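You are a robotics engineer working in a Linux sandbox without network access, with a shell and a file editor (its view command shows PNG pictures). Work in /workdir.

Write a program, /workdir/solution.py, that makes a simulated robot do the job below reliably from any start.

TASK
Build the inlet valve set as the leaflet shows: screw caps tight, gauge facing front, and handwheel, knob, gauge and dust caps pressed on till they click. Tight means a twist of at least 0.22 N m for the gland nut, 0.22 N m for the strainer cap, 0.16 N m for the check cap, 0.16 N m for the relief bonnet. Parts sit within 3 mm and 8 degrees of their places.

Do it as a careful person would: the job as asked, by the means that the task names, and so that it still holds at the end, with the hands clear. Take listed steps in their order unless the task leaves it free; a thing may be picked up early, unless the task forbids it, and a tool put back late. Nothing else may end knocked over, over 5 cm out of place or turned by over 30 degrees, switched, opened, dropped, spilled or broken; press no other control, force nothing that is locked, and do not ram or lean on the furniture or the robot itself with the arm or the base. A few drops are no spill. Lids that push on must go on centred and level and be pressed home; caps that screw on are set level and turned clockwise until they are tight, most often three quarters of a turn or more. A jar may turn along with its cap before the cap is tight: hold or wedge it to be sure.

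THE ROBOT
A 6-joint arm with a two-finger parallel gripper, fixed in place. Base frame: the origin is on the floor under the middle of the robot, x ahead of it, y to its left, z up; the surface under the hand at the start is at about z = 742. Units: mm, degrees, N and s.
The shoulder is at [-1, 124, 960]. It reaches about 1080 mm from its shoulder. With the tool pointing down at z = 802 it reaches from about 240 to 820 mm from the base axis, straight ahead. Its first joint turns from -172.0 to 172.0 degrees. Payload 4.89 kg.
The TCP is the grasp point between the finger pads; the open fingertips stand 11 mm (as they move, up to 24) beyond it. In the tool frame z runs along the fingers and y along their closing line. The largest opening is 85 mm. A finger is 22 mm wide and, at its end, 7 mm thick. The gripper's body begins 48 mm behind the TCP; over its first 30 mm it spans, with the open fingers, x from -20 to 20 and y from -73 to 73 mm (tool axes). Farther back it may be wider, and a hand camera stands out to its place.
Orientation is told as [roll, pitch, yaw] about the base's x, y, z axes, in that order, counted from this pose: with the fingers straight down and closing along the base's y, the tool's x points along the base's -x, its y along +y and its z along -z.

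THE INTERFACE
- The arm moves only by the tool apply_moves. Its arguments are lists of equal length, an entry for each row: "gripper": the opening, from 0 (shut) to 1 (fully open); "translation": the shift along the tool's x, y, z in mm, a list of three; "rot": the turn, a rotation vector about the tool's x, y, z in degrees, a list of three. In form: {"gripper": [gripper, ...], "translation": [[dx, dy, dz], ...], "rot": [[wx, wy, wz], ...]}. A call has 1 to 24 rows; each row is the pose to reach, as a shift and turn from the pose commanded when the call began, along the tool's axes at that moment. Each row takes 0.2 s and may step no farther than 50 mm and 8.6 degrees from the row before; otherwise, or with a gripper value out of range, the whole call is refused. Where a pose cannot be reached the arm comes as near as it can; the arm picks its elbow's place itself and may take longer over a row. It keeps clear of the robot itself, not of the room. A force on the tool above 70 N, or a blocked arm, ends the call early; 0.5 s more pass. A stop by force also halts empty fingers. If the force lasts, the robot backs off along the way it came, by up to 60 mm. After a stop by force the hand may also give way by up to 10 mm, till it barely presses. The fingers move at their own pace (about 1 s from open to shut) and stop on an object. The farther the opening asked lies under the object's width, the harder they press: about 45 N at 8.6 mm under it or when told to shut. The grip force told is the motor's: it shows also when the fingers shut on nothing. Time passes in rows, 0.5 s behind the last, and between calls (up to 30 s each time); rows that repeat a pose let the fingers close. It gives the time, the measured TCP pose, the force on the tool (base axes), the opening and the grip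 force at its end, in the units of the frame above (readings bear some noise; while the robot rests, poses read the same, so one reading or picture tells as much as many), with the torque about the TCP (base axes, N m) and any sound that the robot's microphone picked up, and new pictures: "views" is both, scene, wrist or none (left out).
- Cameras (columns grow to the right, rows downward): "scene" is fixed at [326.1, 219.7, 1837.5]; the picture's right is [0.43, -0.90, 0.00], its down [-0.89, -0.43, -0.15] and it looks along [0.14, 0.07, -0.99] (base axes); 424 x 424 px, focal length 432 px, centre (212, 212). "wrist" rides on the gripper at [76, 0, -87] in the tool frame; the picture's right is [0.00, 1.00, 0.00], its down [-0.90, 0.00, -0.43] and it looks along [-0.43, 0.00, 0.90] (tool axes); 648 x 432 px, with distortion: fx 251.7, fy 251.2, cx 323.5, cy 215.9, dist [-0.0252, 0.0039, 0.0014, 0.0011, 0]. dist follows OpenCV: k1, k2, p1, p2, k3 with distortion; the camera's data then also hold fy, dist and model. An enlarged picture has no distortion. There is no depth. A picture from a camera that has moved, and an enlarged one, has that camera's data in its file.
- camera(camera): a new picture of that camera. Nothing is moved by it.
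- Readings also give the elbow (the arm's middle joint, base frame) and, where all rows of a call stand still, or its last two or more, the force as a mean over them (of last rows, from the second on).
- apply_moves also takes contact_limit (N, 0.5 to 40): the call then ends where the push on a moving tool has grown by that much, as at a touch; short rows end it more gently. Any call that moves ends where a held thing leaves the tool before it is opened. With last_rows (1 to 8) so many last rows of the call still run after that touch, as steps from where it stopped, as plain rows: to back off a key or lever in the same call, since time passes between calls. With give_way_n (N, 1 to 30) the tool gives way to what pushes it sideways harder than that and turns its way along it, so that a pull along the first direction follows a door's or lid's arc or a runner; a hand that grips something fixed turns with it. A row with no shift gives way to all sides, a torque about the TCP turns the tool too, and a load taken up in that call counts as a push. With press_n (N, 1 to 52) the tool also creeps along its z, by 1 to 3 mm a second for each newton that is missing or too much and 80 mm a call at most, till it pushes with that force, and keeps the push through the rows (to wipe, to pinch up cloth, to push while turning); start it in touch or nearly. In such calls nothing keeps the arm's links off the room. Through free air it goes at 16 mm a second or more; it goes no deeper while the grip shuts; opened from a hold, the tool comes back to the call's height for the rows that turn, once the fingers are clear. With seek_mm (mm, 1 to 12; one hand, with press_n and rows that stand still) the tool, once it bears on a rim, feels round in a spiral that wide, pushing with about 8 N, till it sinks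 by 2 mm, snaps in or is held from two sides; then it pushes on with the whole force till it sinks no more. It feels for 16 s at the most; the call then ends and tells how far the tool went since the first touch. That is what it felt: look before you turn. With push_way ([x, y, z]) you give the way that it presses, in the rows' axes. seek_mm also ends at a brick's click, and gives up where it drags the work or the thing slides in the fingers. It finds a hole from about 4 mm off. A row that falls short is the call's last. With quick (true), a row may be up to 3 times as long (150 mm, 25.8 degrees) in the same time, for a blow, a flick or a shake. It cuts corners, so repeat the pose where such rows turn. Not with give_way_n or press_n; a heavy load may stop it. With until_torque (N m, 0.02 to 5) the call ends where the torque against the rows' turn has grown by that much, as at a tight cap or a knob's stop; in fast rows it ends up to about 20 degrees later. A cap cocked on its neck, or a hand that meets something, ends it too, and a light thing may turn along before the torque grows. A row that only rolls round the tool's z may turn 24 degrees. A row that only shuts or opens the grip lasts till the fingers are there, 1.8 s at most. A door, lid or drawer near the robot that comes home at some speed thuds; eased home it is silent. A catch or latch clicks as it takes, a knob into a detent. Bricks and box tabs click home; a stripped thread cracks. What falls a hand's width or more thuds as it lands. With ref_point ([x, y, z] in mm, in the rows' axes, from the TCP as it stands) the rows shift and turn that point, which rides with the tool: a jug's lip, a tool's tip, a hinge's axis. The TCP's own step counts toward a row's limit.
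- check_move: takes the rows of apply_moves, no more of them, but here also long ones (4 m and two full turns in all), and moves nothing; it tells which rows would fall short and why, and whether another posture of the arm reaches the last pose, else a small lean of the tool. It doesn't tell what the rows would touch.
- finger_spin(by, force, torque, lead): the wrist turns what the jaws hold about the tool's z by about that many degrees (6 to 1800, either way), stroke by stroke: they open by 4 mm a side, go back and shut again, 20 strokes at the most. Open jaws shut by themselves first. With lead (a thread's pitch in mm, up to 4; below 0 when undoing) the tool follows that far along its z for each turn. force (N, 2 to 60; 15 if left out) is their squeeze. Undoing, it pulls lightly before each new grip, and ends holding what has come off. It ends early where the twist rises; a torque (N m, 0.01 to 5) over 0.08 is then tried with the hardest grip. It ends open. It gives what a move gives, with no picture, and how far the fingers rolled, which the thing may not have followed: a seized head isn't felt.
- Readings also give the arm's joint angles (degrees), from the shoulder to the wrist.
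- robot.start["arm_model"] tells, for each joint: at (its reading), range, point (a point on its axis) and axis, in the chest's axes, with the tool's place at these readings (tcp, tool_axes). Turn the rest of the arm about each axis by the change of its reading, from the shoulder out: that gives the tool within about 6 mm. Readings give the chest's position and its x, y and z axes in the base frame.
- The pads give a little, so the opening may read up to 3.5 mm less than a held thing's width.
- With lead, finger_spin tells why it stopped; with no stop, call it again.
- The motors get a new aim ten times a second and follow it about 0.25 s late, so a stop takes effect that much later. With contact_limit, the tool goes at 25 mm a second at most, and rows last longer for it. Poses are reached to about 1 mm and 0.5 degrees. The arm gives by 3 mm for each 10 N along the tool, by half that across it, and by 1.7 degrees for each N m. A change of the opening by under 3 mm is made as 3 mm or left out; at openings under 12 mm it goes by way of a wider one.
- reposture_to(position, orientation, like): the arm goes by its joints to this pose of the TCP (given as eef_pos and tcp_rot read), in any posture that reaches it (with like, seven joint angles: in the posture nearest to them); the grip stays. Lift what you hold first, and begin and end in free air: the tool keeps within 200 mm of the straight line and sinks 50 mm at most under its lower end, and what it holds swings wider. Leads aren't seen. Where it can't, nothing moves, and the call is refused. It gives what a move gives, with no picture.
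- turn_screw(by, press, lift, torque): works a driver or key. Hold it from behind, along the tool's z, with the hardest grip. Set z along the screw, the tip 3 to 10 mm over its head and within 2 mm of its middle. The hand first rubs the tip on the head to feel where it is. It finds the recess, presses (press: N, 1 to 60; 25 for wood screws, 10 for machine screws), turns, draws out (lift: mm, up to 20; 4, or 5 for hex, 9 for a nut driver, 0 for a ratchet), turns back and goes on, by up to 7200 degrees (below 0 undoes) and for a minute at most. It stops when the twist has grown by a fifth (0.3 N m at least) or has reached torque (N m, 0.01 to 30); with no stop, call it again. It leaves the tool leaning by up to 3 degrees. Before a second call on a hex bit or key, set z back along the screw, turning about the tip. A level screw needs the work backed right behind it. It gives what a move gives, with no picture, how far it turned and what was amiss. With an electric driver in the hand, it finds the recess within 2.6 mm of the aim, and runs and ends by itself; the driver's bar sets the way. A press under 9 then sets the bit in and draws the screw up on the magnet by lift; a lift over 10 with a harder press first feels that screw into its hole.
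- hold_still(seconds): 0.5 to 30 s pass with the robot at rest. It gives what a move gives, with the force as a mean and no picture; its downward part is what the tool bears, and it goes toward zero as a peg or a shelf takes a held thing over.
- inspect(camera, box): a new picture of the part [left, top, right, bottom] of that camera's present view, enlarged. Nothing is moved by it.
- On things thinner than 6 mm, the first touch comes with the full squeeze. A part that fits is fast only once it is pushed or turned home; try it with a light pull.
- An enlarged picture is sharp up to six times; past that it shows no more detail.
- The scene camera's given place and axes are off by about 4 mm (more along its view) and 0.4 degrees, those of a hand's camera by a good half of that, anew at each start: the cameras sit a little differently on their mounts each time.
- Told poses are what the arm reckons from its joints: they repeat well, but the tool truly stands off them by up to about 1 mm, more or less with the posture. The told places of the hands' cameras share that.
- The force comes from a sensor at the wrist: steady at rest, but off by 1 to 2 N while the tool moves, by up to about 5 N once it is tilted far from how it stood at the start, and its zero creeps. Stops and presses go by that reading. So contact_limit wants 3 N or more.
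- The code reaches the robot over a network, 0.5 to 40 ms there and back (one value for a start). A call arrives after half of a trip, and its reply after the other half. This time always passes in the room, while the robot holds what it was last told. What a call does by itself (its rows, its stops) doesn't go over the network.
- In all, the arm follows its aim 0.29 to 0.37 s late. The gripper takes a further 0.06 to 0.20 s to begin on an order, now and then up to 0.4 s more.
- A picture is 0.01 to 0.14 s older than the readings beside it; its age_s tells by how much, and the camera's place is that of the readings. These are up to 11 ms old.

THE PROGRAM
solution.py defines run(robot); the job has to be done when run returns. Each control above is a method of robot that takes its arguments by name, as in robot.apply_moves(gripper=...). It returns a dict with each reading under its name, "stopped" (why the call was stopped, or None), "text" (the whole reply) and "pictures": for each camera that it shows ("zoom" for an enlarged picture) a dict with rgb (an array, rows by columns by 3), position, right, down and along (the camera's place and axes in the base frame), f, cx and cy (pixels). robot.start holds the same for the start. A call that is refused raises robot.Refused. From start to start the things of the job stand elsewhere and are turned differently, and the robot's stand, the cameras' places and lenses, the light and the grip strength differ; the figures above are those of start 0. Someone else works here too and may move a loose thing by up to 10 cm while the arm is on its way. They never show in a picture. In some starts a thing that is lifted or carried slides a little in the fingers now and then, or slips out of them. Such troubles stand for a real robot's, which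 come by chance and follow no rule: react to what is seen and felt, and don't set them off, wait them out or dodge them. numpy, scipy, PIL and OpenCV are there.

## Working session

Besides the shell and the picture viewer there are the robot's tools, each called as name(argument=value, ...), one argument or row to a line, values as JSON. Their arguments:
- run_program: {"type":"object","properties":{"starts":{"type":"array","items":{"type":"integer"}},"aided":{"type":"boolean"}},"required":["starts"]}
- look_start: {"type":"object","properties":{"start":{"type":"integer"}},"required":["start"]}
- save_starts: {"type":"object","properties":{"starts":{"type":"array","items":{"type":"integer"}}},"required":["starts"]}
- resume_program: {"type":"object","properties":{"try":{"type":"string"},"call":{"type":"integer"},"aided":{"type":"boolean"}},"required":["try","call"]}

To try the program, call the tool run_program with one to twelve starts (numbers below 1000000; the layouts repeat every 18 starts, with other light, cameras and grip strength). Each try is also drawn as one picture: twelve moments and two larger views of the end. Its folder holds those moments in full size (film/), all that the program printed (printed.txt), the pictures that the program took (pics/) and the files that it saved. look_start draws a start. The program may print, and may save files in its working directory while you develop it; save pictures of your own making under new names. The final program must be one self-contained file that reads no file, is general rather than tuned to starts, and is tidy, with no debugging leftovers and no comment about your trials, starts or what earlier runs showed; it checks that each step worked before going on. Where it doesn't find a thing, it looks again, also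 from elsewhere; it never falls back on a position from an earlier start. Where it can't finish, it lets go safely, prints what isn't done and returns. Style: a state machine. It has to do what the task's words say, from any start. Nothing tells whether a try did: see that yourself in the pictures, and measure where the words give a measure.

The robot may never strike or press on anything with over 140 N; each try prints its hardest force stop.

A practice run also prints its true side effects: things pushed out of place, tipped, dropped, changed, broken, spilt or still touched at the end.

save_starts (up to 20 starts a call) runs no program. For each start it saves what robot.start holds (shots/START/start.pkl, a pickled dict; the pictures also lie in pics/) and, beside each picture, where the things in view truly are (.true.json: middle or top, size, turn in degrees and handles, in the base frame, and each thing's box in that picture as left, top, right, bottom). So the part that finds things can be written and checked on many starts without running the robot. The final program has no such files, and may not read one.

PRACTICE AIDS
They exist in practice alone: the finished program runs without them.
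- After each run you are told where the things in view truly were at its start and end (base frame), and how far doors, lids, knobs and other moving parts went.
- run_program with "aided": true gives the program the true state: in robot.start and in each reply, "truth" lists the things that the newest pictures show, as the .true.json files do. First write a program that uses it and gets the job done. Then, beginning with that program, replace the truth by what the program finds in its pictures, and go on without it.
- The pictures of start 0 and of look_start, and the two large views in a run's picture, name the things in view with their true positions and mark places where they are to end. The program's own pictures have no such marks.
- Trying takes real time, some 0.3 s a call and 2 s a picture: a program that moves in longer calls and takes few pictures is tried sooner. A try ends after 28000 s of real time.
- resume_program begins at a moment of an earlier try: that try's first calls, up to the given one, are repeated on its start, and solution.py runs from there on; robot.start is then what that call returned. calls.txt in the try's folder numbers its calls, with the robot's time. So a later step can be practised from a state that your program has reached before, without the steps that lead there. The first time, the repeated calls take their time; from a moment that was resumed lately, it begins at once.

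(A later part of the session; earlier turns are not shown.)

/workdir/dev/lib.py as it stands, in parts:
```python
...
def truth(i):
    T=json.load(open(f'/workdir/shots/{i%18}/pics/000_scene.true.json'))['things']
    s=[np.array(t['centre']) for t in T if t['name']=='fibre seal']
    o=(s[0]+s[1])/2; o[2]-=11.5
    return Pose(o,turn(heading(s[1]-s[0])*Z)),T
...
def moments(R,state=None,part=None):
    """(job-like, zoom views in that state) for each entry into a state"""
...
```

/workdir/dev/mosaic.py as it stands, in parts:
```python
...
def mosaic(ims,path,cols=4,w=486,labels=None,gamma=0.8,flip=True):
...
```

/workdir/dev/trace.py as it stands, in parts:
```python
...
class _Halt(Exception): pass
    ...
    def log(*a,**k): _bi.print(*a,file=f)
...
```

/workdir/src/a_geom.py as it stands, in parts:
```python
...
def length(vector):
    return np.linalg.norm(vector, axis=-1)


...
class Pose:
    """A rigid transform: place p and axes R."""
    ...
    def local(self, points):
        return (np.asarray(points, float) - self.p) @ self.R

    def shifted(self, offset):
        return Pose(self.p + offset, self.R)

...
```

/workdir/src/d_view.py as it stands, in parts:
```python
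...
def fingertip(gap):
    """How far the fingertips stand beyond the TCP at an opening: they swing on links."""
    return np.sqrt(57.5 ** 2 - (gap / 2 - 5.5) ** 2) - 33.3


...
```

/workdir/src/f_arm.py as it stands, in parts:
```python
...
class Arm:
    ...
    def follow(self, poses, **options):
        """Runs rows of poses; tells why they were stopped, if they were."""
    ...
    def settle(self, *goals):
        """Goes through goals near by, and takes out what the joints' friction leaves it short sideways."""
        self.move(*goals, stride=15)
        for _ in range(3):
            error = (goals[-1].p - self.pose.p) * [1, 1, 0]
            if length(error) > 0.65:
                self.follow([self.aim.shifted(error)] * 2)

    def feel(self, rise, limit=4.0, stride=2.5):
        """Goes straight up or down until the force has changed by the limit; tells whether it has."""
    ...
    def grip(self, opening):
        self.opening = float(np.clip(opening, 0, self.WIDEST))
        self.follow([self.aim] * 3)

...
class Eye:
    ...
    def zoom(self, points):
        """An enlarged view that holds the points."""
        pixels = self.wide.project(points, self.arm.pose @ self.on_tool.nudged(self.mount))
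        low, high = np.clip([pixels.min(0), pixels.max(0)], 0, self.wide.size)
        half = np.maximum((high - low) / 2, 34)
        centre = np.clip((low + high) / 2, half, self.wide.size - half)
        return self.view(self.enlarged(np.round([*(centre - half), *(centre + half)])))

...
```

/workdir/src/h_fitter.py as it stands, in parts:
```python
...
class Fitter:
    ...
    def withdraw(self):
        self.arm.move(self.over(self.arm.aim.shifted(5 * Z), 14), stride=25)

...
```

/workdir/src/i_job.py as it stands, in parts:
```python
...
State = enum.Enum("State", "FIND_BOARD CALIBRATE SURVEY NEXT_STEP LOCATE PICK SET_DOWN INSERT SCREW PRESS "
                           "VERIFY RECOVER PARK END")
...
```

```bash
cd /workdir && cat > /tmp/t.py <<'EOF'
from dev.lib import *
import os
for d in sorted(glob.glob('runs/01[245]*')):
    R=Run(os.path.basename(d)); out=[]
    for j in moments(R,'INSERT','filter seal'):
        T=[t for n in j.ns for t in R.by[n][3]['truth'] if length(j.body.local(t['centre'])[:2]-[-66,0])<25]
        b=[t for t in T if t['name']=='strainer basket'][0]; s=[t for t in T if t['name']=='fibre seal'][0]
        out.append('%d (%d,%d)'%((b['yaw']-s['yaw'])%360,b['tilt'],s['tilt']))
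    print(d,out)
mosaic([cv2.imread(f)[...,::-1] for f in sorted(glob.glob('runs/003_start0/pics/*zoom.png'))[:2]],'/tmp/m.png',2,640,None,1,True)
EOF
./py /tmp/t.py
```

```text
runs/012_start0 ['285 (0,0)']
runs/012_start1 ['359 (0,0)']
runs/014_start11 ['45 (0,0)']
runs/014_start12 ['345 (0,0)', '353 (2,0)', '352 (4,0)']
runs/014_start13 ['146 (0,0)']
runs/014_start15 ['110 (0,0)', '110 (3,1)']
runs/014_start2 ['270 (0,0)']
runs/014_start4 ['121 (0,0)', '126 (4,2)', '133 (3,0)']
runs/014_start5 ['159 (0,0)', '172 (4,2)']
runs/014_start8 ['333 (0,0)', '340 (3,0)', '346 (3,3)']
runs/015_start12 ['344 (0,0)']
runs/015_start4 ['121 (0,0)']
runs/015_start5 ['158 (0,0)']
```

View /tmp/m.png

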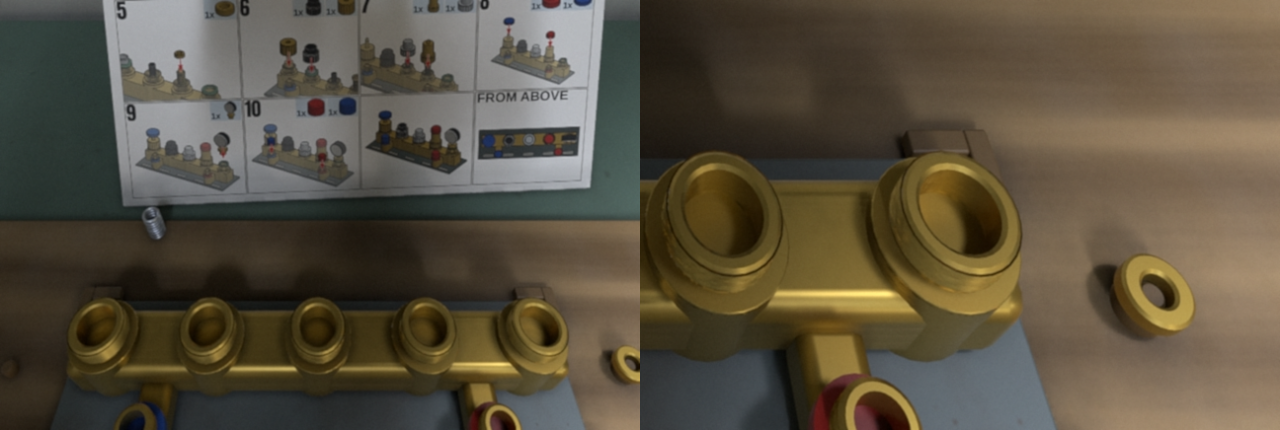

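```bash
cd /workdir && cat > /tmp/hook.py <<'EOF'
def _HOOK(job,st):
    name=job.part.name; arm=job.arm
    if st is State.LOCATE and name not in('strainer basket','filter seal'): return State.NEXT_STEP
    if st is State.INSERT and name=='filter seal':
        job.lower=lambda level,allowance: arm.feel(level-arm.aim.p[2]-1.5,limit=6,stride=2)
    if st is State.VERIFY and name=='filter seal':
        arm.grip(24.5); log('EXP from',job.body.local(job.part.pose.p),arm.gap)
        arm.settle(Pose(job.part.pose.p+(5+24+3)*Z,arm.aim.R))
        f0=arm.force; out=[]
        for k in range(26):
            arm.follow([arm.aim.shifted(-1.5*Z)]*2); f=(arm.force-f0)@job.body.R
            out.append('%.1f:%.0f/%.0f/%.0f'%(job.body.local(arm.pose.p)[2]-fingertip(arm.gap)-4.7,*f))
            if f[2]>32: break
        log('EXP',arm.gap,' '.join(out)); job.withdraw()
    if st in(State.NEXT_STEP,State.PICK,State.RECOVER) and name=='filter seal' and 'lower' in vars(job):
        log('EXP end',job.part.pose and job.body.local(job.part.pose.p),[(job.body.local(t['centre']),t['tilt']) for t in job.robot.truth['strainer basket']]); raise _Halt
EOF
./build hook=/tmp/hook.py
```

```text
(no output)
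```

run_program(
  starts=[4,5,12],
  aided=true,
)

```text
start 4: the program ran to its end; ended at 178 s after 119 calls; force stops 0; side effects: none; picture: runs/016_start4/film.png
truly, at the start (base frame, mm): seat bush middle [361.0, 509.0, 754.0], turned -96.0 degrees; tap spindle middle [485.0, 516.0, 772.0], turned -36.0 degrees; strainer basket middle [550.0, 552.0, 763.0], turned 68.0 degrees; fibre seal middle [531.0, 390.0, 757.0], turned -53.0 degrees; fibre seal middle [651.0, 229.0, 757.0], turned -53.0 degrees; check poppet middle [530.0, 329.0, 763.0], turned -87.0 degrees; check spring middle [509.0, 473.0, 760.0], turned -169.0 degrees; relief piston middle [740.0, -45.0, 760.0], turned -166.0 degrees; relief spring middle [744.0, 198.0, 762.0], turned 161.0 degrees; spring collar middle [834.0, 235.0, 759.0], turned -53.0 degrees; gland nut middle [431.0, 371.0, 754.0], turned 18.0 degrees; tap handwheel middle [505.0, 676.0, 753.0], turned -53.0 degrees; strainer cap middle [547.0, 619.0, 764.0], turned -53.0 degrees; check cap middle [603.0, 289.0, 765.0], turned -134.0 degrees; relief bonnet middle [880.0, 61.0, 760.0], turned -53.0 degrees; test knob middle [798.0, 33.0, 754.0], turned -53.0 degrees
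truly, at the end (base frame, mm): seat bush middle [361.0, 509.0, 754.0], turned -96.0 degrees; tap spindle middle [485.0, 516.0, 772.0], turned -36.0 degrees; strainer basket middle [676.0, 454.0, 811.0], turned 68.0 degrees; fibre seal middle [677.0, 454.0, 815.0], turned -53.0 degrees; check poppet middle [531.0, 329.0, 763.0], turned -87.0 degrees; check spring middle [509.0, 473.0, 760.0], turned -169.0 degrees; relief piston middle [740.0, -45.0, 760.0], turned -166.0 degrees; relief spring middle [744.0, 198.0, 762.0], turned 161.0 degrees; spring collar middle [834.0, 235.0, 759.0], turned -53.0 degrees; gland nut middle [431.0, 371.0, 754.0], turned 18.0 degrees; tap handwheel middle [505.0, 676.0, 753.0], turned -53.0 degrees; strainer cap middle [547.0, 619.0, 764.0], turned -53.0 degrees; relief bonnet middle [880.0, 61.0, 760.0], turned -53.0 degrees; test knob middle [798.0, 33.0, 754.0], turned -53.0 degrees; pressure gauge middle [918.0, 123.0, 788.0], turned -53.0 degrees; dust cap middle [445.0, 631.0, 755.0], turned -53.0 degrees
filter seal, VERIFY: the part slipped out of the fingers

start 5: the program ran to its end; ended at 246 s after 164 calls; force stops 0; side effects: none; picture: runs/016_start5/film.png
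truly, at the start (base frame, mm): seat bush middle [419.0, 267.0, 756.0], turned 145.0 degrees; tap spindle middle [216.0, 397.0, 762.0], turned 1.0 degrees; strainer basket middle [386.0, 441.0, 765.0], turned 166.0 degrees; fibre seal middle [381.0, 385.0, 760.0], turned -38.0 degrees; fibre seal middle [538.0, 262.0, 760.0], turned -38.0 degrees; check poppet middle [415.0, 355.0, 765.0], turned 151.0 degrees; check spring middle [418.0, 414.0, 762.0], turned -42.0 degrees; relief piston middle [655.0, 93.0, 774.0], turned 126.0 degrees; relief spring middle [503.0, 236.0, 765.0], turned -64.0 degrees; spring collar middle [713.0, 316.0, 761.0], turned -38.0 degrees; gland nut middle [102.0, 492.0, 756.0], turned 143.0 degrees; tap handwheel middle [279.0, 653.0, 755.0], turned -38.0 degrees; strainer cap middle [334.0, 610.0, 767.0], turned -38.0 degrees; check cap middle [459.0, 323.0, 767.0], turned -38.0 degrees; relief bonnet middle [759.0, 192.0, 766.0], turned -35.0 degrees; test knob middle [725.0, 93.0, 756.0], turned -2.0 degrees
truly, at the end (base frame, mm): seat bush middle [420.0, 267.0, 756.0], turned 145.0 degrees; strainer basket middle [502.0, 486.0, 813.0], turned 174.0 degrees; fibre seal middle [503.0, 486.0, 817.0], turned -38.0 degrees; fibre seal middle [538.0, 262.0, 760.0], turned -38.0 degrees; check poppet middle [415.0, 355.0, 765.0], turned 151.0 degrees; check spring middle [418.0, 414.0, 762.0], turned -42.0 degrees; relief piston middle [655.0, 93.0, 774.0], turned 126.0 degrees; relief spring middle [503.0, 236.0, 765.0], turned -64.0 degrees; spring collar middle [713.0, 316.0, 761.0], turned -38.0 degrees; gland nut middle [102.0, 492.0, 756.0], turned 143.0 degrees; tap handwheel middle [279.0, 653.0, 755.0], turned -38.0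 degrees; strainer cap middle [334.0, 610.0, 767.0], turned -38.0 degrees; check cap middle [459.0, 323.0, 767.0], turned -38.0 degrees; relief bonnet middle [759.0, 192.0, 766.0], turned -35.0 degrees; test knob middle [725.0, 93.0, 756.0], turned -2.0 degrees; pressure gauge middle [824.0, 230.0, 791.0], turned -38.0 degrees
strainer basket, PICK: the part has moved

start 12: the program ran to its end; ended at 173 s after 117 calls; force stops 0; side effects: none; picture: runs/016_start12/film.png
truly, at the start (base frame, mm): seat bush middle [130.0, 616.0, 759.0], turned -4.0 degrees; tap spindle middle [234.0, 406.0, 765.0], turned -124.0 degrees; strainer basket middle [451.0, 637.0, 768.0], turned -49.0 degrees; fibre seal middle [328.0, 448.0, 763.0], turned -33.0 degrees; fibre seal middle [497.0, 340.0, 763.0], turned -33.0 degrees; check poppet middle [37.0, 502.0, 747.0], turned 143.0 degrees; check spring middle [391.0, 448.0, 765.0], turned 92.0 degrees; relief piston middle [625.0, 118.0, 747.0], turned 150.0 degrees; relief spring middle [734.0, 267.0, 768.0], turned -100.0 degrees; spring collar middle [666.0, 409.0, 764.0], turned -33.0 degrees; gland nut middle [173.0, 496.0, 766.0], turned -142.0 degrees; tap handwheel middle [203.0, 706.0, 758.0], turned -33.0 degrees; strainer cap middle [262.0, 669.0, 770.0], turned -33.0 degrees; check cap middle [413.0, 394.0, 771.0], turned -33.0 degrees; relief bonnet middle [484.0, 209.0, 757.0], turned -117.0 degrees; test knob middle [703.0, 207.0, 759.0], turned -33.0 degrees
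truly, at the end (base frame, mm): seat bush middle [130.0, 616.0, 759.0], turned -4.0 degrees; strainer basket middle [441.0, 560.0, 816.0], turned -48.0 degrees; fibre seal middle [441.0, 560.0, 820.0], turned -32.0 degrees; fibre seal middle [497.0, 340.0, 763.0], turned -33.0 degrees; check poppet middle [37.0, 502.0, 747.0], turned 143.0 degrees; check spring middle [391.0, 448.0, 765.0], turned 92.0 degrees; relief piston middle [625.0, 118.0, 747.0], turned 150.0 degrees; relief spring middle [734.0, 267.0, 768.0], turned -100.0 degrees; spring collar middle [666.0, 409.0, 764.0], turned -33.0 degrees; gland nut middle [173.0, 496.0, 766.0], turned -142.0 degrees; tap handwheel middle [203.0, 706.0, 758.0], turned -33.0 degrees; strainer cap middle [262.0, 669.0, 770.0], turned -33.0 degrees; check cap middle [413.0, 394.0, 771.0], turned -33.0 degrees; relief bonnet middle [484.0, 209.0, 757.0], turned -117.0 degrees; test knob middle [703.0, 207.0, 759.0], turned -33.0 degrees; pressure gauge middle [784.0, 333.0, 794.0], turned -33.0 degrees
filter seal, VERIFY: the part slipped out of the fingers
```

```bash
cd /workdir; grep -h EXP runs/016*/trace.txt | sed 's/-0\b/0/g; s,:0/0/0,,g'; grep -h -o "heard.*" runs/016*/trace.txt
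```

```text
EXP from [-64.8  0.1  78.6] 24.4
EXP 23.5 80.8 79.9:0/0/2 79.9:0/-1/4 79.8:0/-1/7 79.6:-1/-2/11 78.3:0/-2/12 77.7:1/-2/14 77.2:1/0/13 75.7:-1/-1/14 74.1:0/1/14 72.2:-1/0/14 70.7:0/0/14 68.9:1/-1/14 67.4:-1/0/14 66.4:0/0/14 66.2:0/0/16 66.2:0/-1/18 66.1:0/-2/22 66.1:0/-3/24 66.0:0/-4/29 66.0:0/-5/31 66.0:-1/-5/36
EXP end [-64.8  0.1  78.6] [(array([-65.8,  0.2,  64.7]), 0)]
EXP from [-64.9   0.9  78.9] 24.4
EXP 23.7 81.2 79.8:-1/-1/1 79.8:-1/-1/4 79.8:-1/-1/6 79.6:-1/-2/10 78.8:-1/-2/11 78.0:-1/-1/12 77.2:0/-1/13 75.9:-1/0/12 74.7:-1/0/13 72.4:0/-1/12 71.8:0/0/13 69.7:1/-1/13 68.6:1/-1/13 66.6:-1/0/13 66.1:-1/0/14 65.9:-1/-1/16 65.8:-1/-2/20 65.8:-1/-2/22 65.8:-1/-3/24 65.7:-1/-4/28 65.8:-1/-5/32 65.8:-1/-5/34
EXP end [-64.9   0.9  78.9] [(array([-65.4,  0.8,  64.8]), 0)]
EXP from [-66.    0.5  78.5] 24.4
EXP 25.1 80.9:1/0/0 79.3:0/-1/2 79.3:0/-1/5 79.2:0/-2/7 79.1:0/-3/11 78.4:1/-2/12 77.9:2/-1/15 76.3:1/0/15 75.1:2/-1/14 73.5:0/1/14 71.5:0/-2/14 70.2:1/-2/15 68.8:0/0/15 67.7:1/0/15 66.1:2/-2/15 66.0:0/0/17 65.9:0/-1/20 66.0:0/-2/24 66.0:0/-3/26 65.9:0/-4/30 65.9:0/-4/32
EXP end [-65.6   0.2  65.9] [(array([-66.5,  0.8,  64.1]), 0)]
```

```bash
cd /workdir && ls && wc -l src/* && cat build && cat src/a_geom.py src/b_shape.py src/c_parts.py
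```

```text
__pycache__
build
dev
pics
py
runs
shots
show
solution.py
src
start0
tr
   96 src/a_geom.py
  141 src/b_shape.py
  116 src/c_parts.py
  171 src/d_view.py
  370 src/e_find.py
  187 src/f_arm.py
  183 src/g_plan.py
  186 src/h_fitter.py
  266 src/i_job.py
 1716 total
#!/usr/bin/env python3
"""build [final] [stop=STATE:part] [resume=run:STATE:part[:k]] [hook=file]"""
import sys,glob,pickle,zlib,base64
o=dict((a.split('=',1)+[''])[:2] for a in sys.argv[1:])
s=''.join(open(f).read() for f in sorted(glob.glob('/workdir/src/*.py')))
if 'final' not in o:
    s+=open('/workdir/dev/proxy.py').read()+open('/workdir/dev/trace.py').read()
    if 'stop' in o: s+='_STOP=%r\n'%(tuple(o['stop'].split(':')),)
    if 'resume' in o:
        run,st,part,*k=o['resume'].split(':'); notes=pickle.load(open(f'/workdir/runs/{run}/log.pkl','rb'))[1]
        n=[n for n in notes if n[0]=='state' and n[2]==st and n[3]==part][int(k[0]) if k else 0]
        s+='_RESUME=%r\n'%base64.b64encode(zlib.compress(pickle.dumps((o.get('as',st),n[4])))); print('call',n[1])
    if 'hook' in o: s+=open(o['hook']).read()
compile(s,'x','exec'); open('/workdir/solution.py','w').write(s)
"""Builds the inlet valve set as its leaflet shows.

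The job is a state machine (class Job, at the end of this file). It finds the board, calibrates
the wrist camera on the valve body and surveys the loose parts. Then it goes through the leaflet's
steps: locate a part, stand it up if need be, pick it, measure it in the fingers, fit it, verify it.
Lengths are in mm, angles in degrees, forces in N and torques in N m.
"""
import enum
import functools
import itertools
from dataclasses import dataclass, field, replace

import cv2
import numpy as np
from scipy import ndimage
from scipy.spatial.transform import Rotation

# ---------------------------------------------------------------------------------- geometry

X, Y, Z = np.eye(3)
DOWN = np.diag([-1.0, 1.0, -1.0])


def unit(vector):
    vector = np.asarray(vector, float)
    return vector / np.maximum(np.linalg.norm(vector, axis=-1, keepdims=True), 1e-9)


def length(vector):
    return np.linalg.norm(vector, axis=-1)


def turn(rotvec):
    """The matrix of a rotation vector."""
    return cv2.Rodrigues(np.radians(np.asarray(rotvec, float)))[0]


def rotvec(matrix):
    return Rotation.from_matrix(matrix).as_rotvec(degrees=True)


def angle_between(a, b):
    return np.degrees(np.arctan2(length(np.cross(a, b)), np.dot(a, b)))


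def swing(a, b):
    """The least rotation that takes direction a to direction b."""
    return turn(unit(np.cross(a, b) + 1e-9 * X) * angle_between(a, b))


def heading(vector):
    return np.degrees(np.arctan2(vector[1], vector[0]))


def wrap(angle):
    return (angle + 180.0) % 360.0 - 180.0


class Pose:
    """A rigid transform: place p and axes R."""

    def __init__(self, p=(0, 0, 0), R=None):
        self.p = np.array(p, float)
        self.R = np.eye(3) if R is None else np.array(R, float)

    def __matmul__(self, other):
        return Pose(self(other.p), self.R @ other.R)

    def __call__(self, points):
        return np.asarray(points, float) @ self.R.T + self.p

    @property
    def axis(self):
        return self.R[:, 2]

    def inverse(self):
        return Pose(-self.p @ self.R, self.R.T)

    def local(self, points):
        return (np.asarray(points, float) - self.p) @ self.R

    def shifted(self, offset):
        return Pose(self.p + offset, self.R)

    def turned(self, rotation, pivot):
        return Pose(pivot + rotation @ (self.p - pivot), rotation @ self.R)

    def nudged(self, change):
        """This pose shifted by change[:3] and turned by change[3:], in its own axes."""
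        return self @ Pose(change[:3], turn(change[3:]))


def corners(low, high):
    return np.array(list(itertools.product(*zip(low, high))), float)


# ------------------------------------------------------------------------------------ shapes

RING = np.array([turn(angle * Z) @ X for angle in range(0, 360, 18)])


class Solid:
    """A body of revolution, given by its closed profile of (radius, height) corners."""

    CELL = 0.1

    def __init__(self, profile, pose=None):
        self.profile = np.array(profile, float)
        self.pose = pose or Pose()
        self.low = self.profile[:, 1].min() - 1
        self.radius, self.top = self.profile.max(0)
        cells = np.round((self.profile - [0, self.low]) / self.CELL).astype(np.int32)
        section = cv2.fillPoly(np.zeros(cells.max(0)[::-1] + 10, np.uint8), [cells], 1)
        self.section = cv2.erode(section, np.ones((5, 5), np.uint8)) > 0

    def contains(self, points):
        """Which of the points (in the solid's own axes) lie in the material."""
        rows = np.clip((points[..., 2] - self.low) / self.CELL + 0.5, 0, self.section.shape[0] - 1)
        columns = np.minimum(np.hypot(points[..., 0], points[..., 1]) / self.CELL + 0.5, self.section.shape[1] - 1)
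        return self.section[rows.astype(int), columns.astype(int)]

    def encloses(self, points):
        """Which of the points lie within the solid's outer skin."""
        points = self.pose.local(points)
        radii, heights = self.profile[:self.profile[:, 1].argmax() + 1].T
        return length(points[:, :2]) < np.interp(points[:, 2], heights, radii, left=0, right=0)

    def hides(self, points, eye):
        """Which of the points this solid hides from the eye."""
        points, eye = self.pose.local(points), self.pose.local(eye)
        rays = unit(eye - points)
        middle = (self.low + self.top) / 2 * Z
        bound = np.hypot(self.radius, self.top - middle[2])
        nearest = ((middle - points) * rays).sum(1)
        near = (length(points + nearest[:, None] * rays - middle) < bound) & (nearest > -bound)
        steps = np.maximum(nearest[near, None] - bound, 0) + np.arange(0.6, 2 * bound, 1.2)
        hidden = np.zeros(len(points), bool)
        hidden[near] = self.contains(points[near, None] + steps[..., None] * rays[near, None]).any(1)
        return hidden

    def edges(self, eye, spacing):
        """Points and tangents on the rims, and on the outline as seen from the eye."""
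        eye = self.pose.local(eye)
        points, tangents = [], []
        for (r, z), (next_r, next_z) in zip(self.profile, np.roll(self.profile, -1, 0)):
            if r > 0:
                around = np.linspace(0, 2 * np.pi, int(2 * np.pi * r / spacing) + 4, endpoint=False)
                cos, sin = np.cos(around), np.sin(around)
                points.append(np.column_stack([r * cos, r * sin, np.full_like(cos, z)]))
                tangents.append(np.column_stack([-sin, cos, 0 * cos]))
            if next_z - z < 2.4 or r == 0:
                continue
            grazing = (r + (eye[2] - z) * (next_r - r) / (next_z - z)) / max(np.hypot(*eye[:2]), 1e-6)
            for side in (-1, 1) if abs(grazing) < 0.9 else ():
                around = np.arctan2(eye[1], eye[0]) + side * np.arccos(grazing)
                outward = np.array([np.cos(around), np.sin(around), 0])
                start, end = r * outward + z * Z, next_r * outward + next_z * Z
                count = int(length(np.cross(end - start, unit(eye))) / spacing * 1.5) + 1
                points.append(start + (np.arange(count)[:, None] + 0.5) / count * (end - start))
                tangents.append(np.tile(unit(end - start), (count, 1)))
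        return self.pose(np.vstack(points)), np.vstack(tangents) @ self.pose.R.T

    def surface(self):
        """Points spread over the faces, off their edges."""
        rings = []
        for start, end in zip(self.profile, np.roll(self.profile, -1, 0)):
            inner = np.linspace(start, end, int(length(end - start) / 2.5) + 2)[1:-1]
            rings += [r * RING + z * Z for r, z in inner if r > 0]
        return self.pose(np.vstack(rings))

    def hulls(self):
        """Convex sets of points that together fill the solid's outline."""
        return [self.pose(np.vstack([r * RING + z * Z, next_r * RING + next_z * Z]))
                for (r, z), (next_r, next_z) in zip(self.profile, self.profile[1:]) if next_z > z and r > 0]


class Shape:
    """A thing made of solids. If it is patterned, changes of brightness say little about its edges."""

    def __init__(self, *solids, patterned=False):
        self.solids, self.patterned = solids, patterned
        self.hulls = [hull for solid in solids for hull in solid.hulls()]
        self.skin = np.vstack(self.hulls)
        self.surface = np.vstack([solid.surface() for solid in solids])
        self.bulk = np.vstack([self.skin * [share, share, 1] for share in (1, 0.75, 0.5, 0.25, 0)])
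        self.height = self.skin[:, 2].max()
        self.radius = length(self.skin[:, :2]).max()
        self.middle = self.height / 2 * Z
        self.bound = length(self.skin - self.middle).max()
        self.round = len(solids) == 1
        self.bore = solids[0].profile[:, 0].min() * RING

    def hides(self, points, eye):
        return np.any([solid.hides(points, eye) for solid in self.solids], 0)

    def edges(self, eye, spacing):
        """Points and tangents on the edges that show from the eye."""
        points, tangents = map(np.vstack, zip(*(solid.edges(eye, spacing) for solid in self.solids)))
        seen = ~self.hides(points, eye)
        return points[seen], tangents[seen]

    def waists(self):
        """The stretches that jaws can take: lowest and highest point, width, and the direction of closing."""
        if not self.round:
            dial = self.solids[-1]
            centre = dial.pose.p[2]
            return [(centre - 15, centre + 15, 2 * dial.top, Y), (centre - 4, centre + 4, 2 * dial.radius, X)]
        profile = self.solids[0].profile
        return [(z, next_z, r + next_r, Y) for (r, z), (next_r, next_z) in zip(profile, profile[1:])
                if next_z - z > min(7, self.height / 2) and abs(next_r - r) < 0.6]

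    def sides(self):
        """The tilts of the axis at which the shape can lie on its side."""
        outline = cv2.convexHull(np.float32(self.skin[:, 1:]))[:, 0]
        spans = np.roll(outline, -1, 0) - outline
        tilts = wrap(-np.degrees(np.arctan2(spans[:, 1], spans[:, 0])))
        return [tilt for tilt, span in zip(tilts, length(spans))
                if 70 < abs(tilt) < 115 and span > 0.2 * self.height and (tilt > 0 or not self.round)]

    def resting(self, axes, spot):
        """The pose with these axes that rests on a level surface, with its middle over the spot."""
        return Pose(spot - [*(axes @ self.middle)[:2], (self.skin @ axes[2]).min()], axes)


def overlap(shape, pose, other, place):
    """Whether two posed shapes take up much the same room."""
    def share_within(inner, inner_pose, outer, outer_pose):
        points = outer_pose.local(inner_pose(inner.middle + 0.7 * (inner.surface - inner.middle)))
        return np.any([solid.encloses(points) for solid in outer.solids], 0).mean()

    return max(share_within(shape, pose, other, place), share_within(other, place, shape, pose)) > 0.15


def lathe(*profile, **looks):
    return Shape(Solid(profile), **looks)


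# ------------------------------------------------------------------- the kit and the leaflet

PORTS = {name: np.array([66.0 * k, 0, 0]) for k, name in enumerate(("stop", "filter", "check", "relief", "gauge"), -2)}
NIPPLES = {"inlet": np.array([-99.0, -46, 0]), "drain": np.array([99.0, -46, 0])}
SITES = {**PORTS, **NIPPLES}
PORT_TOP = 66.0
PORT = lathe((20.6, 49), (20.1, 50.3), (15.5, 50.3), (16.2, 52.3), (16.2, 64.3), (14.7, 66), (12.2, 66),
             (10.9, 64.5), (10.9, 46))
NIPPLE = lathe((14.3, 34), (14.1, 42.5), (10.3, 42.5), (10.4, 54.5), (8.9, 56), (6.7, 56), (6.7, 42.5))
BODY = Shape(*(Solid((PORT if name in PORTS else NIPPLE).solids[0].profile, Pose(at)) for name, at in SITES.items()))


def tube(inner, outer, height, chamfer, **looks):
    return lathe((inner + chamfer, 0), (outer - chamfer, 0), (outer, chamfer), (outer, height - chamfer),
                 (outer - chamfer, height), (inner + chamfer, height), (inner, height - chamfer), (inner, chamfer),
                 **looks)


def plunger(height):
    return lathe((0, 0), (9.2, 0), (10.35, 2), (10.35, 10), (4, 10), (4, height - 2), (2.8, height), (0, height))


def screw_cap(*crown):
    return lathe((17, 0), (19.7, 0), *crown)


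SHAPES = dict(
    bush=tube(4.9, 10.3, 16, 1.1),
    basket=lathe((0, 0), (9.3, 0), (10.35, 1.1), (10.35, 32.9), (9.3, 34), (8.2, 34), (8.2, 2), (0, 2)),
    poppet=plunger(34), piston=plunger(52),
    spindle=lathe((0, 0), (2.8, 0), (4.2, 2), (4.2, 8), (9.2, 8), (10.2, 9.2), (10.2, 20), (4.9, 20), (4.9, 43.8),
                  (3.4, 44.2), (3.4, 50.6), (2.6, 52), (0, 52)),
    seal=lathe((11, 0), (15.8, 0), (15.8, 4.7), (11, 4.7)),
    cspring=lathe((4.5, 0), (6.7, 0), (6.7, 27.5), (4.5, 27.5), patterned=True),
    rspring=tube(4.3, 8.1, 32.8, 1.3, patterned=True),
    collar=tube(4.85, 10, 8.1, 0.7),
    nut=screw_cap((19.9, 27.2), (18.9, 28.4), (5.6, 28.4), (5.4, 26), (17, 24)),
    scap=screw_cap((19.7, 22.2), (15.2, 22.4), (15.2, 33.8), (14, 36.7), (0, 36.7),
                   (0, 34), (12, 34), (12, 19), (17, 19)),
    ccap=screw_cap((19.8, 18.2), (13.1, 18.3), (13, 37.1), (12, 38.7), (0, 38.7),
                   (0, 35), (10, 35), (10, 14), (17, 14)),
    bonnet=screw_cap((19.7, 18.5), (15, 18.7), (15, 53.2), (14, 54.5), (4.7, 54.5), (4.7, 61.9), (3.2, 63.5),
                     (0, 63.5), (0, 50), (11, 50), (11, 14), (17, 14)),
    wheel=lathe((4, 0), (20.6, 0), (21.1, 9), (20.7, 10.1), (0, 14), (0, 9), (4, 9)),
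    knob=lathe((4, 0), (16.6, 0), (17, 9.8), (14.5, 15.7), (0, 16), (0, 9), (4, 9)),
    gauge=Shape(Solid([(0, 0), (9, 0), (10.3, 1.5), (10.3, 16), (15.2, 16), (15.2, 21), (14.2, 23), (6, 23),
                       (6, 32), (0, 32)]),
                Solid([(0, -11.2), (23.2, -11.2), (25, -9.5), (25, 9.7), (22.2, 11), (0, 11)],
                      Pose([0, 0, 56], turn(90 * X)))),
    dust=lathe((11, 0), (13.2, 0), (13.2, 17), (12.2, 18), (0, 18), (0, 15), (11, 15)),
)

# Hues as redness and yellowness (see View.tones), from how they show in glare to how they show in shade.
WOOD, TABLE, PLATE = ((0.16, 0.26), (0.25, 0.55)), ((-0.14, -0.02), (-0.07, 0.09)), ((-0.04, -0.03), (-0.02, 0.01))
GREY, BRASS = ((0.01, -0.02), (0.06, 0.14)), ((0.09, 0.4), (0.33, 1.45))
ORANGE, YELLOW = ((0.27, 0.42), (0.7, 1.6)), ((0.07, 0.55), (0.25, 2.0))
GREEN, BLUE, RED = ((-0.26, 0.05), (-0.9, 0.2)), ((-0.2, -0.36), (-0.67, -1.3)), ((0.25, 0.13), (1.4, 0.8))
USUAL_WOOD = np.array([0.2, 0.35])
# The range of a grey part's log brightness against the wood.
WHITE, STEEL, BLACK, ANY_SHADE = (0.4, 9), (-0.15, 0.9), (-9, 0), (-9, 9)


@dataclass(eq=False)
class Part:
    """A part of the kit, with its place in the leaflet and what is known of it so far."""

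    name: str
    shape: Shape
    hues: tuple
    site: str
    seat: float  # height of its foot over the board once it is fitted
    tip: float  # height of the fingertips over its foot when it is taken from above
    onto: str = None  # the part that it has to be centred on, if that isn't the body
    torque: float = 0.0  # the twist at which it is tight, if it screws on
    clicks: bool = False
    reversible: bool = False
    shade: tuple = ANY_SHADE
    stands: bool = True  # whether it can safely be stood on the bench
    pose: Pose = None
    fastened: bool = False
    done: bool = False
    setbacks: int = 0
    misses: list = field(default_factory=list)  # where a close look didn't bear out a sighting

    @property
    def allowance(self):
        """How far over its seat it may stand when it has been put in, but not yet fastened."""
        return 8.0 if self.torque else 3.5 if self.clicks else 2.5


def leaflet():
    """The parts in the order in which the leaflet fits them."""
    S = SHAPES
    return [
        Part("seat bush", S["bush"], (GREY,), "stop", 48, 10, reversible=True, shade=WHITE),
        Part("strainer basket", S["basket"], (GREY,), "filter", 48, 22, shade=STEEL),
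        Part("check poppet", S["poppet"], (GREY,), "check", 48, 21, shade=WHITE),
        Part("relief piston", S["piston"], (ORANGE,), "relief", 48, 32),
        Part("tap spindle", S["spindle"], (BRASS,), "stop", 56, 28, stands=False),
        Part("filter seal", S["seal"], (GREEN,), "filter", 66, 1, "strainer basket", reversible=True),
        Part("gauge seal", S["seal"], (GREEN,), "gauge", 66, 1, reversible=True),
        Part("check spring", S["cspring"], (GREY,), "check", 58, 13, "check poppet", reversible=True, shade=STEEL),
        Part("relief spring", S["rspring"], (YELLOW,), "relief", 58, 16, "relief piston", reversible=True),
        Part("spring collar", S["collar"], (BRASS,), "relief", 91, 1.5, "relief piston", reversible=True),
        Part("gland nut", S["nut"], (BRASS,), "stop", 51.3, 11, torque=0.22),
        Part("strainer cap", S["scap"], (GREY,), "filter", 51.3, 24, torque=0.22, shade=BLACK),
        Part("check cap", S["ccap"], (GREY,), "check", 51.3, 21, torque=0.16, shade=STEEL),
        Part("relief bonnet", S["bonnet"], (BRASS,), "relief", 51.3, 30, torque=0.16),
        Part("handwheel", S["wheel"], (BLUE,), "stop", 99.6, 1.5, "gland nut", clicks=True),
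        Part("test knob", S["knob"], (RED,), "relief", 106.5, 2, "relief bonnet", clicks=True),
        Part("pressure gauge", S["gauge"], (GREY, BRASS), "gauge", 55.2, 48, clicks=True),
        Part("blue dust cap", S["dust"], (BLUE,), "inlet", 42.7, 5, clicks=True),
        Part("red dust cap", S["dust"], (RED,), "drain", 42.7, 5, clicks=True),
    ]
```

```bash
cd /workdir && cat src/h_fitter.py
```

```text
# ------------------------------------------------------------------------ moves and looks


class Fitter:
    """What is known of the bench, and the moves and looks that the job's states share."""

    LANE = 50.0  # parts are carried along this line in front of the body, and not over its open ports

    def __init__(self, robot):
        self.robot = robot
        self.arm = Arm(robot)
        self.eye = Eye(self.arm)
        self.parts = leaflet()
        self.board = self.body = self.terrain = self.cast = None
        self.load = self.held = None  # the part in the fingers, and its pose in the tool's axes

    def place_body(self, body):
        self.body, self.board = body, body @ BODY_ON_BOARD.inverse()
        self.terrain = self.terrain_without()

    def place_part(self, part, pose):
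        part.pose = pose
        self.terrain = self.terrain_without()

    def terrain_without(self, *absent):
        things = [(part.shape, part.pose) for part in self.parts if part.pose and part not in absent]
        return Terrain(self.board, [(BODY, self.body), *things])

    def seat(self, part):
        return self.body @ Pose(SITES[part.site] + part.seat * Z)

    def stack(self, part):
        """The shapes and poses of a part's port and of what has been fitted there before it."""
        port = (PORT if part.site in PORTS else NIPPLE, self.body @ Pose(SITES[part.site]))
        earlier = self.parts[:self.parts.index(part)]
        return [port] + [(other.shape, other.pose) for other in earlier if other.site == part.site]

    def attitude(self, yaw):
        """The tool's axes with the fingers down; at yaw 0 the camera is on the robot's side."""
        return self.board.R @ turn((90 + yaw) * Z) @ DOWN

    def outline(self, tool):
        """Points all over the wrist, the hand and its load, or else over all that its fingers can sweep."""
        if self.load:
            return np.vstack([arm_skin(tool, self.arm.gap), (tool @ self.held)(self.load.shape.bulk)])
        return arm_skin(tool, *np.linspace(0, max(self.arm.gap, self.arm.opening), 4))

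    def over(self, tool, room, margin=4):
        """The tool pose, raised till there is that much room under the hand and its load."""
        return tool.shifted(max(self.terrain.lift(self.outline(tool), margin) + room, 0) * Z)

    def travel(self, *goals):
        """Goes straight up, over everything on the way through the goals, and straight down to the last one."""
        way = []
        for start, goal in zip([self.arm.aim, *goals], goals):
            count = int(max(length(goal.p - start.p) / 15, abs(spin_of(goal) - spin_of(start)) / 8,
                            angle_between(start.axis, goal.axis) / 5)) + 2
            way += between(start, goal, np.linspace(0, 1, count))
        way = [tool.shifted(max(20 - self.terrain.from_wall(self.outline(tool)), 0) * self.board.R[:, 0]) for tool in way]
        way = [self.arm.aim, *way, goals[-1]]
        needed = np.array([self.over(tool, 14, 20).p[2] for tool in way])
        if not self.load:
            needed = np.maximum(needed, self.board.p[2] + 115)
        heights = np.minimum(np.maximum.accumulate(needed), np.maximum.accumulate(needed[::-1])[::-1])
        way = [Pose([*tool.p[:2], height], tool.R) for tool, height in zip(way, heights)]
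        self.arm.move(*way, goals[-1], stride=28 if self.load else 42)
        self.check_grip()

    def carry_to_body(self, goal):
        start, end = self.board.local([self.arm.aim(self.held.p), goal(self.held.p)])
        if length((end - start)[:2]) < 50:
            return self.travel(goal)
        back = self.board.R[:, 1]
        return self.travel(self.arm.aim.shifted(min(self.LANE - start[1], 0) * back),
                           goal.shifted((self.LANE - end[1]) * back - end[2] * Z), goal)

    def holding(self):
        return self.load is not None and self.arm.gap > self.arm.opening + 2

    def check_grip(self):
        if self.load and not self.holding():
            raise Setback("the fingers are empty")

    def take(self, part, hold, tool):
        """From over a part, with open fingers: goes down to the tool pose and grips."""
        arm = self.arm
        if arm.feel(tool.p[2] - arm.pose.p[2], limit=5, stride=4):
            if arm.pose.p[2] > tool.p[2] + 2.5:
                raise Setback("the fingers met something on their way down")
            arm.move(arm.pose.shifted(1.5 * Z))
        arm.grip(hold.width - 9)
        if not max(hold.width - 6.5, 2.5) < arm.gap < hold.width + 3:
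            arm.grip(max(arm.gap, hold.width) + 8)
            raise Setback("the fingers didn't close on the part as expected")
        self.load = part
        self.held = hold.tool.inverse().shifted(arm.pose.local(tool.p) * [1, 0, 1])
        self.place_part(part, None)

    def open_fingers(self):
        """Lets go of the load where it is."""
        part, pose = self.load, self.arm.pose @ self.held
        self.load = None
        self.place_part(part, pose)
        self.arm.grip(self.arm.gap + 12)

    def withdraw(self):
        self.arm.move(self.over(self.arm.aim.shifted(5 * Z), 14), stride=25)

    def look_round(self, point, height, box, variant):
        """Enlarged views of a box of points, from two places at a height from which the point shows."""
        yaws = np.roll([0, 70, -70, 130, -130], -(variant % 3))
        tools = [Pose([*point[:2], height], self.attitude(yaw)) @ Pose([-10, side, 0])
                 for yaw in yaws for side in (50, -50, 0, 100, -100, 140, -140)]
        tools = [self.over(tool, 20) for tool in tools if self.terrain.from_wall(self.outline(tool)) > 10]
        terrain = self.terrain_without(*(part for part in self.parts if not part.done))
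        tools = sorted(filter(reachable, tools),
                       key=lambda tool: terrain.hides(point + 8 * RING, tool(self.eye.on_tool.p)).mean() > 0.3)
        pair = next(((first, second) for first, second in itertools.combinations(tools, 2)
                     if length(first(self.eye.on_tool.p) - second(self.eye.on_tool.p)) > 80), None)
        if pair is None:
            raise Setback("there is no place to look from")
        views = []
        for tool in sorted(pair, key=lambda tool: length(tool.p - self.arm.pose.p)):
            self.travel(tool)
            views.append(self.eye.zoom(box))
        return views

    def measure_load(self):
        """Looks how the load sits in the fingers: as it was taken, or slid and swung between the pads."""
        shape, tool = self.load.shape, self.arm.pose
        views = [self.eye.close_up(shape, tool @ self.held, 10)]
        pose, share = fit(shape, views, tool @ self.held, [0.7, 0.5, 0.4, 0.3, 0.3, 0], (0.8, 0.4, 0.2), tool.R)
        found = [(share + 0.15, pose)]
        pads = tool((fingertip(self.arm.gap) - 6) * Z)
        for drop, swung in itertools.product((0, 4), (0, -10, 10)):
            guess = (tool @ self.held).turned(turn(swung * tool.R[:, 1]), pads).shifted(-drop * Z)
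            found.append(fit(shape, views, guess, [2, 0.5, 2, 0.5, 6, 0], (2.5, 1.5, 0.8, 0.4, 0.2), tool.R)[::-1])
        self.held = tool.inverse() @ best_first(found)[0][1]

    def measure_stack(self, part, views, covers=()):
        """Refines the stack (see there) from views of it: the body has some play, and the arm isn't exact."""
        (port, pose), *fitted = self.stack(part)
        seen, _ = fit(port, views, pose, [1, 1, 0, 0, 0, 0], (1.2, 0.7, 0.4, 0.2), covers=[*fitted, *covers])
        return [(shape, place.shifted(seen.p - pose.p)) for shape, place in [(port, pose), *fitted]]

    def measure_target(self):
        """Looks where the load has to go in: the middle of its port, or of the part that guides it."""
        part = self.load
        covers = [(part.shape, self.arm.pose @ self.held)]
        points = np.vstack([pose(shape.skin) for shape, pose in self.stack(part)])
        views = [self.eye.zoom(np.vstack([points + 4 * side for side in RING[::5]]))]
        stack = self.measure_stack(part, views, covers)
        target = stack[0][1]
        for guide in self.parts:
            for shape, pose in stack if guide.name == part.onto else ():
                if shape is guide.shape:
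                    others = [entry for entry in stack if entry[0] is not shape]
                    target, _ = fit(shape, views, pose, [0.4, 0.4, 0, 0, 0, 0], (0.6, 0.3, 0.2), covers=covers + others)
        return np.array([*target.p[:2], self.seat(part).p[2]])

    def lower(self, level, allowance):
        """Feels down till the TCP is within the allowance of a level, working round what is in the way."""
        arm, unloaded = self.arm, self.arm.force
        for attempt in range(6):
            if attempt in (2, 4):
                arm.seek(12)
            else:
                arm.feel(min(level - arm.aim.p[2] - 1.5, -1), limit=8 if attempt else 5, stride=2)
            self.check_grip()
            if arm.pose.p[2] < level + allowance:
                return
            sideways = (arm.force - unloaded) * [1, 1, 0]
            if length(sideways) > 2:
                arm.follow([arm.aim.shifted(unit(sideways) * min(0.3 + 0.1 * length(sideways), 1))] * 2)
        raise Setback("the part doesn't go in")

    def push(self, force, depth):
        """Pushes down in short steps till something clicks, the force is reached or the depth is used up."""
        arm = self.arm
        lowest = arm.pose.p[2] - depth
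        for _ in range(30):
            if arm.clicked or arm.force[2] > force or arm.pose.p[2] < lowest:
                break
            arm.follow([arm.aim.shifted(-step * Z) for step in (1, 2, 2)])
```

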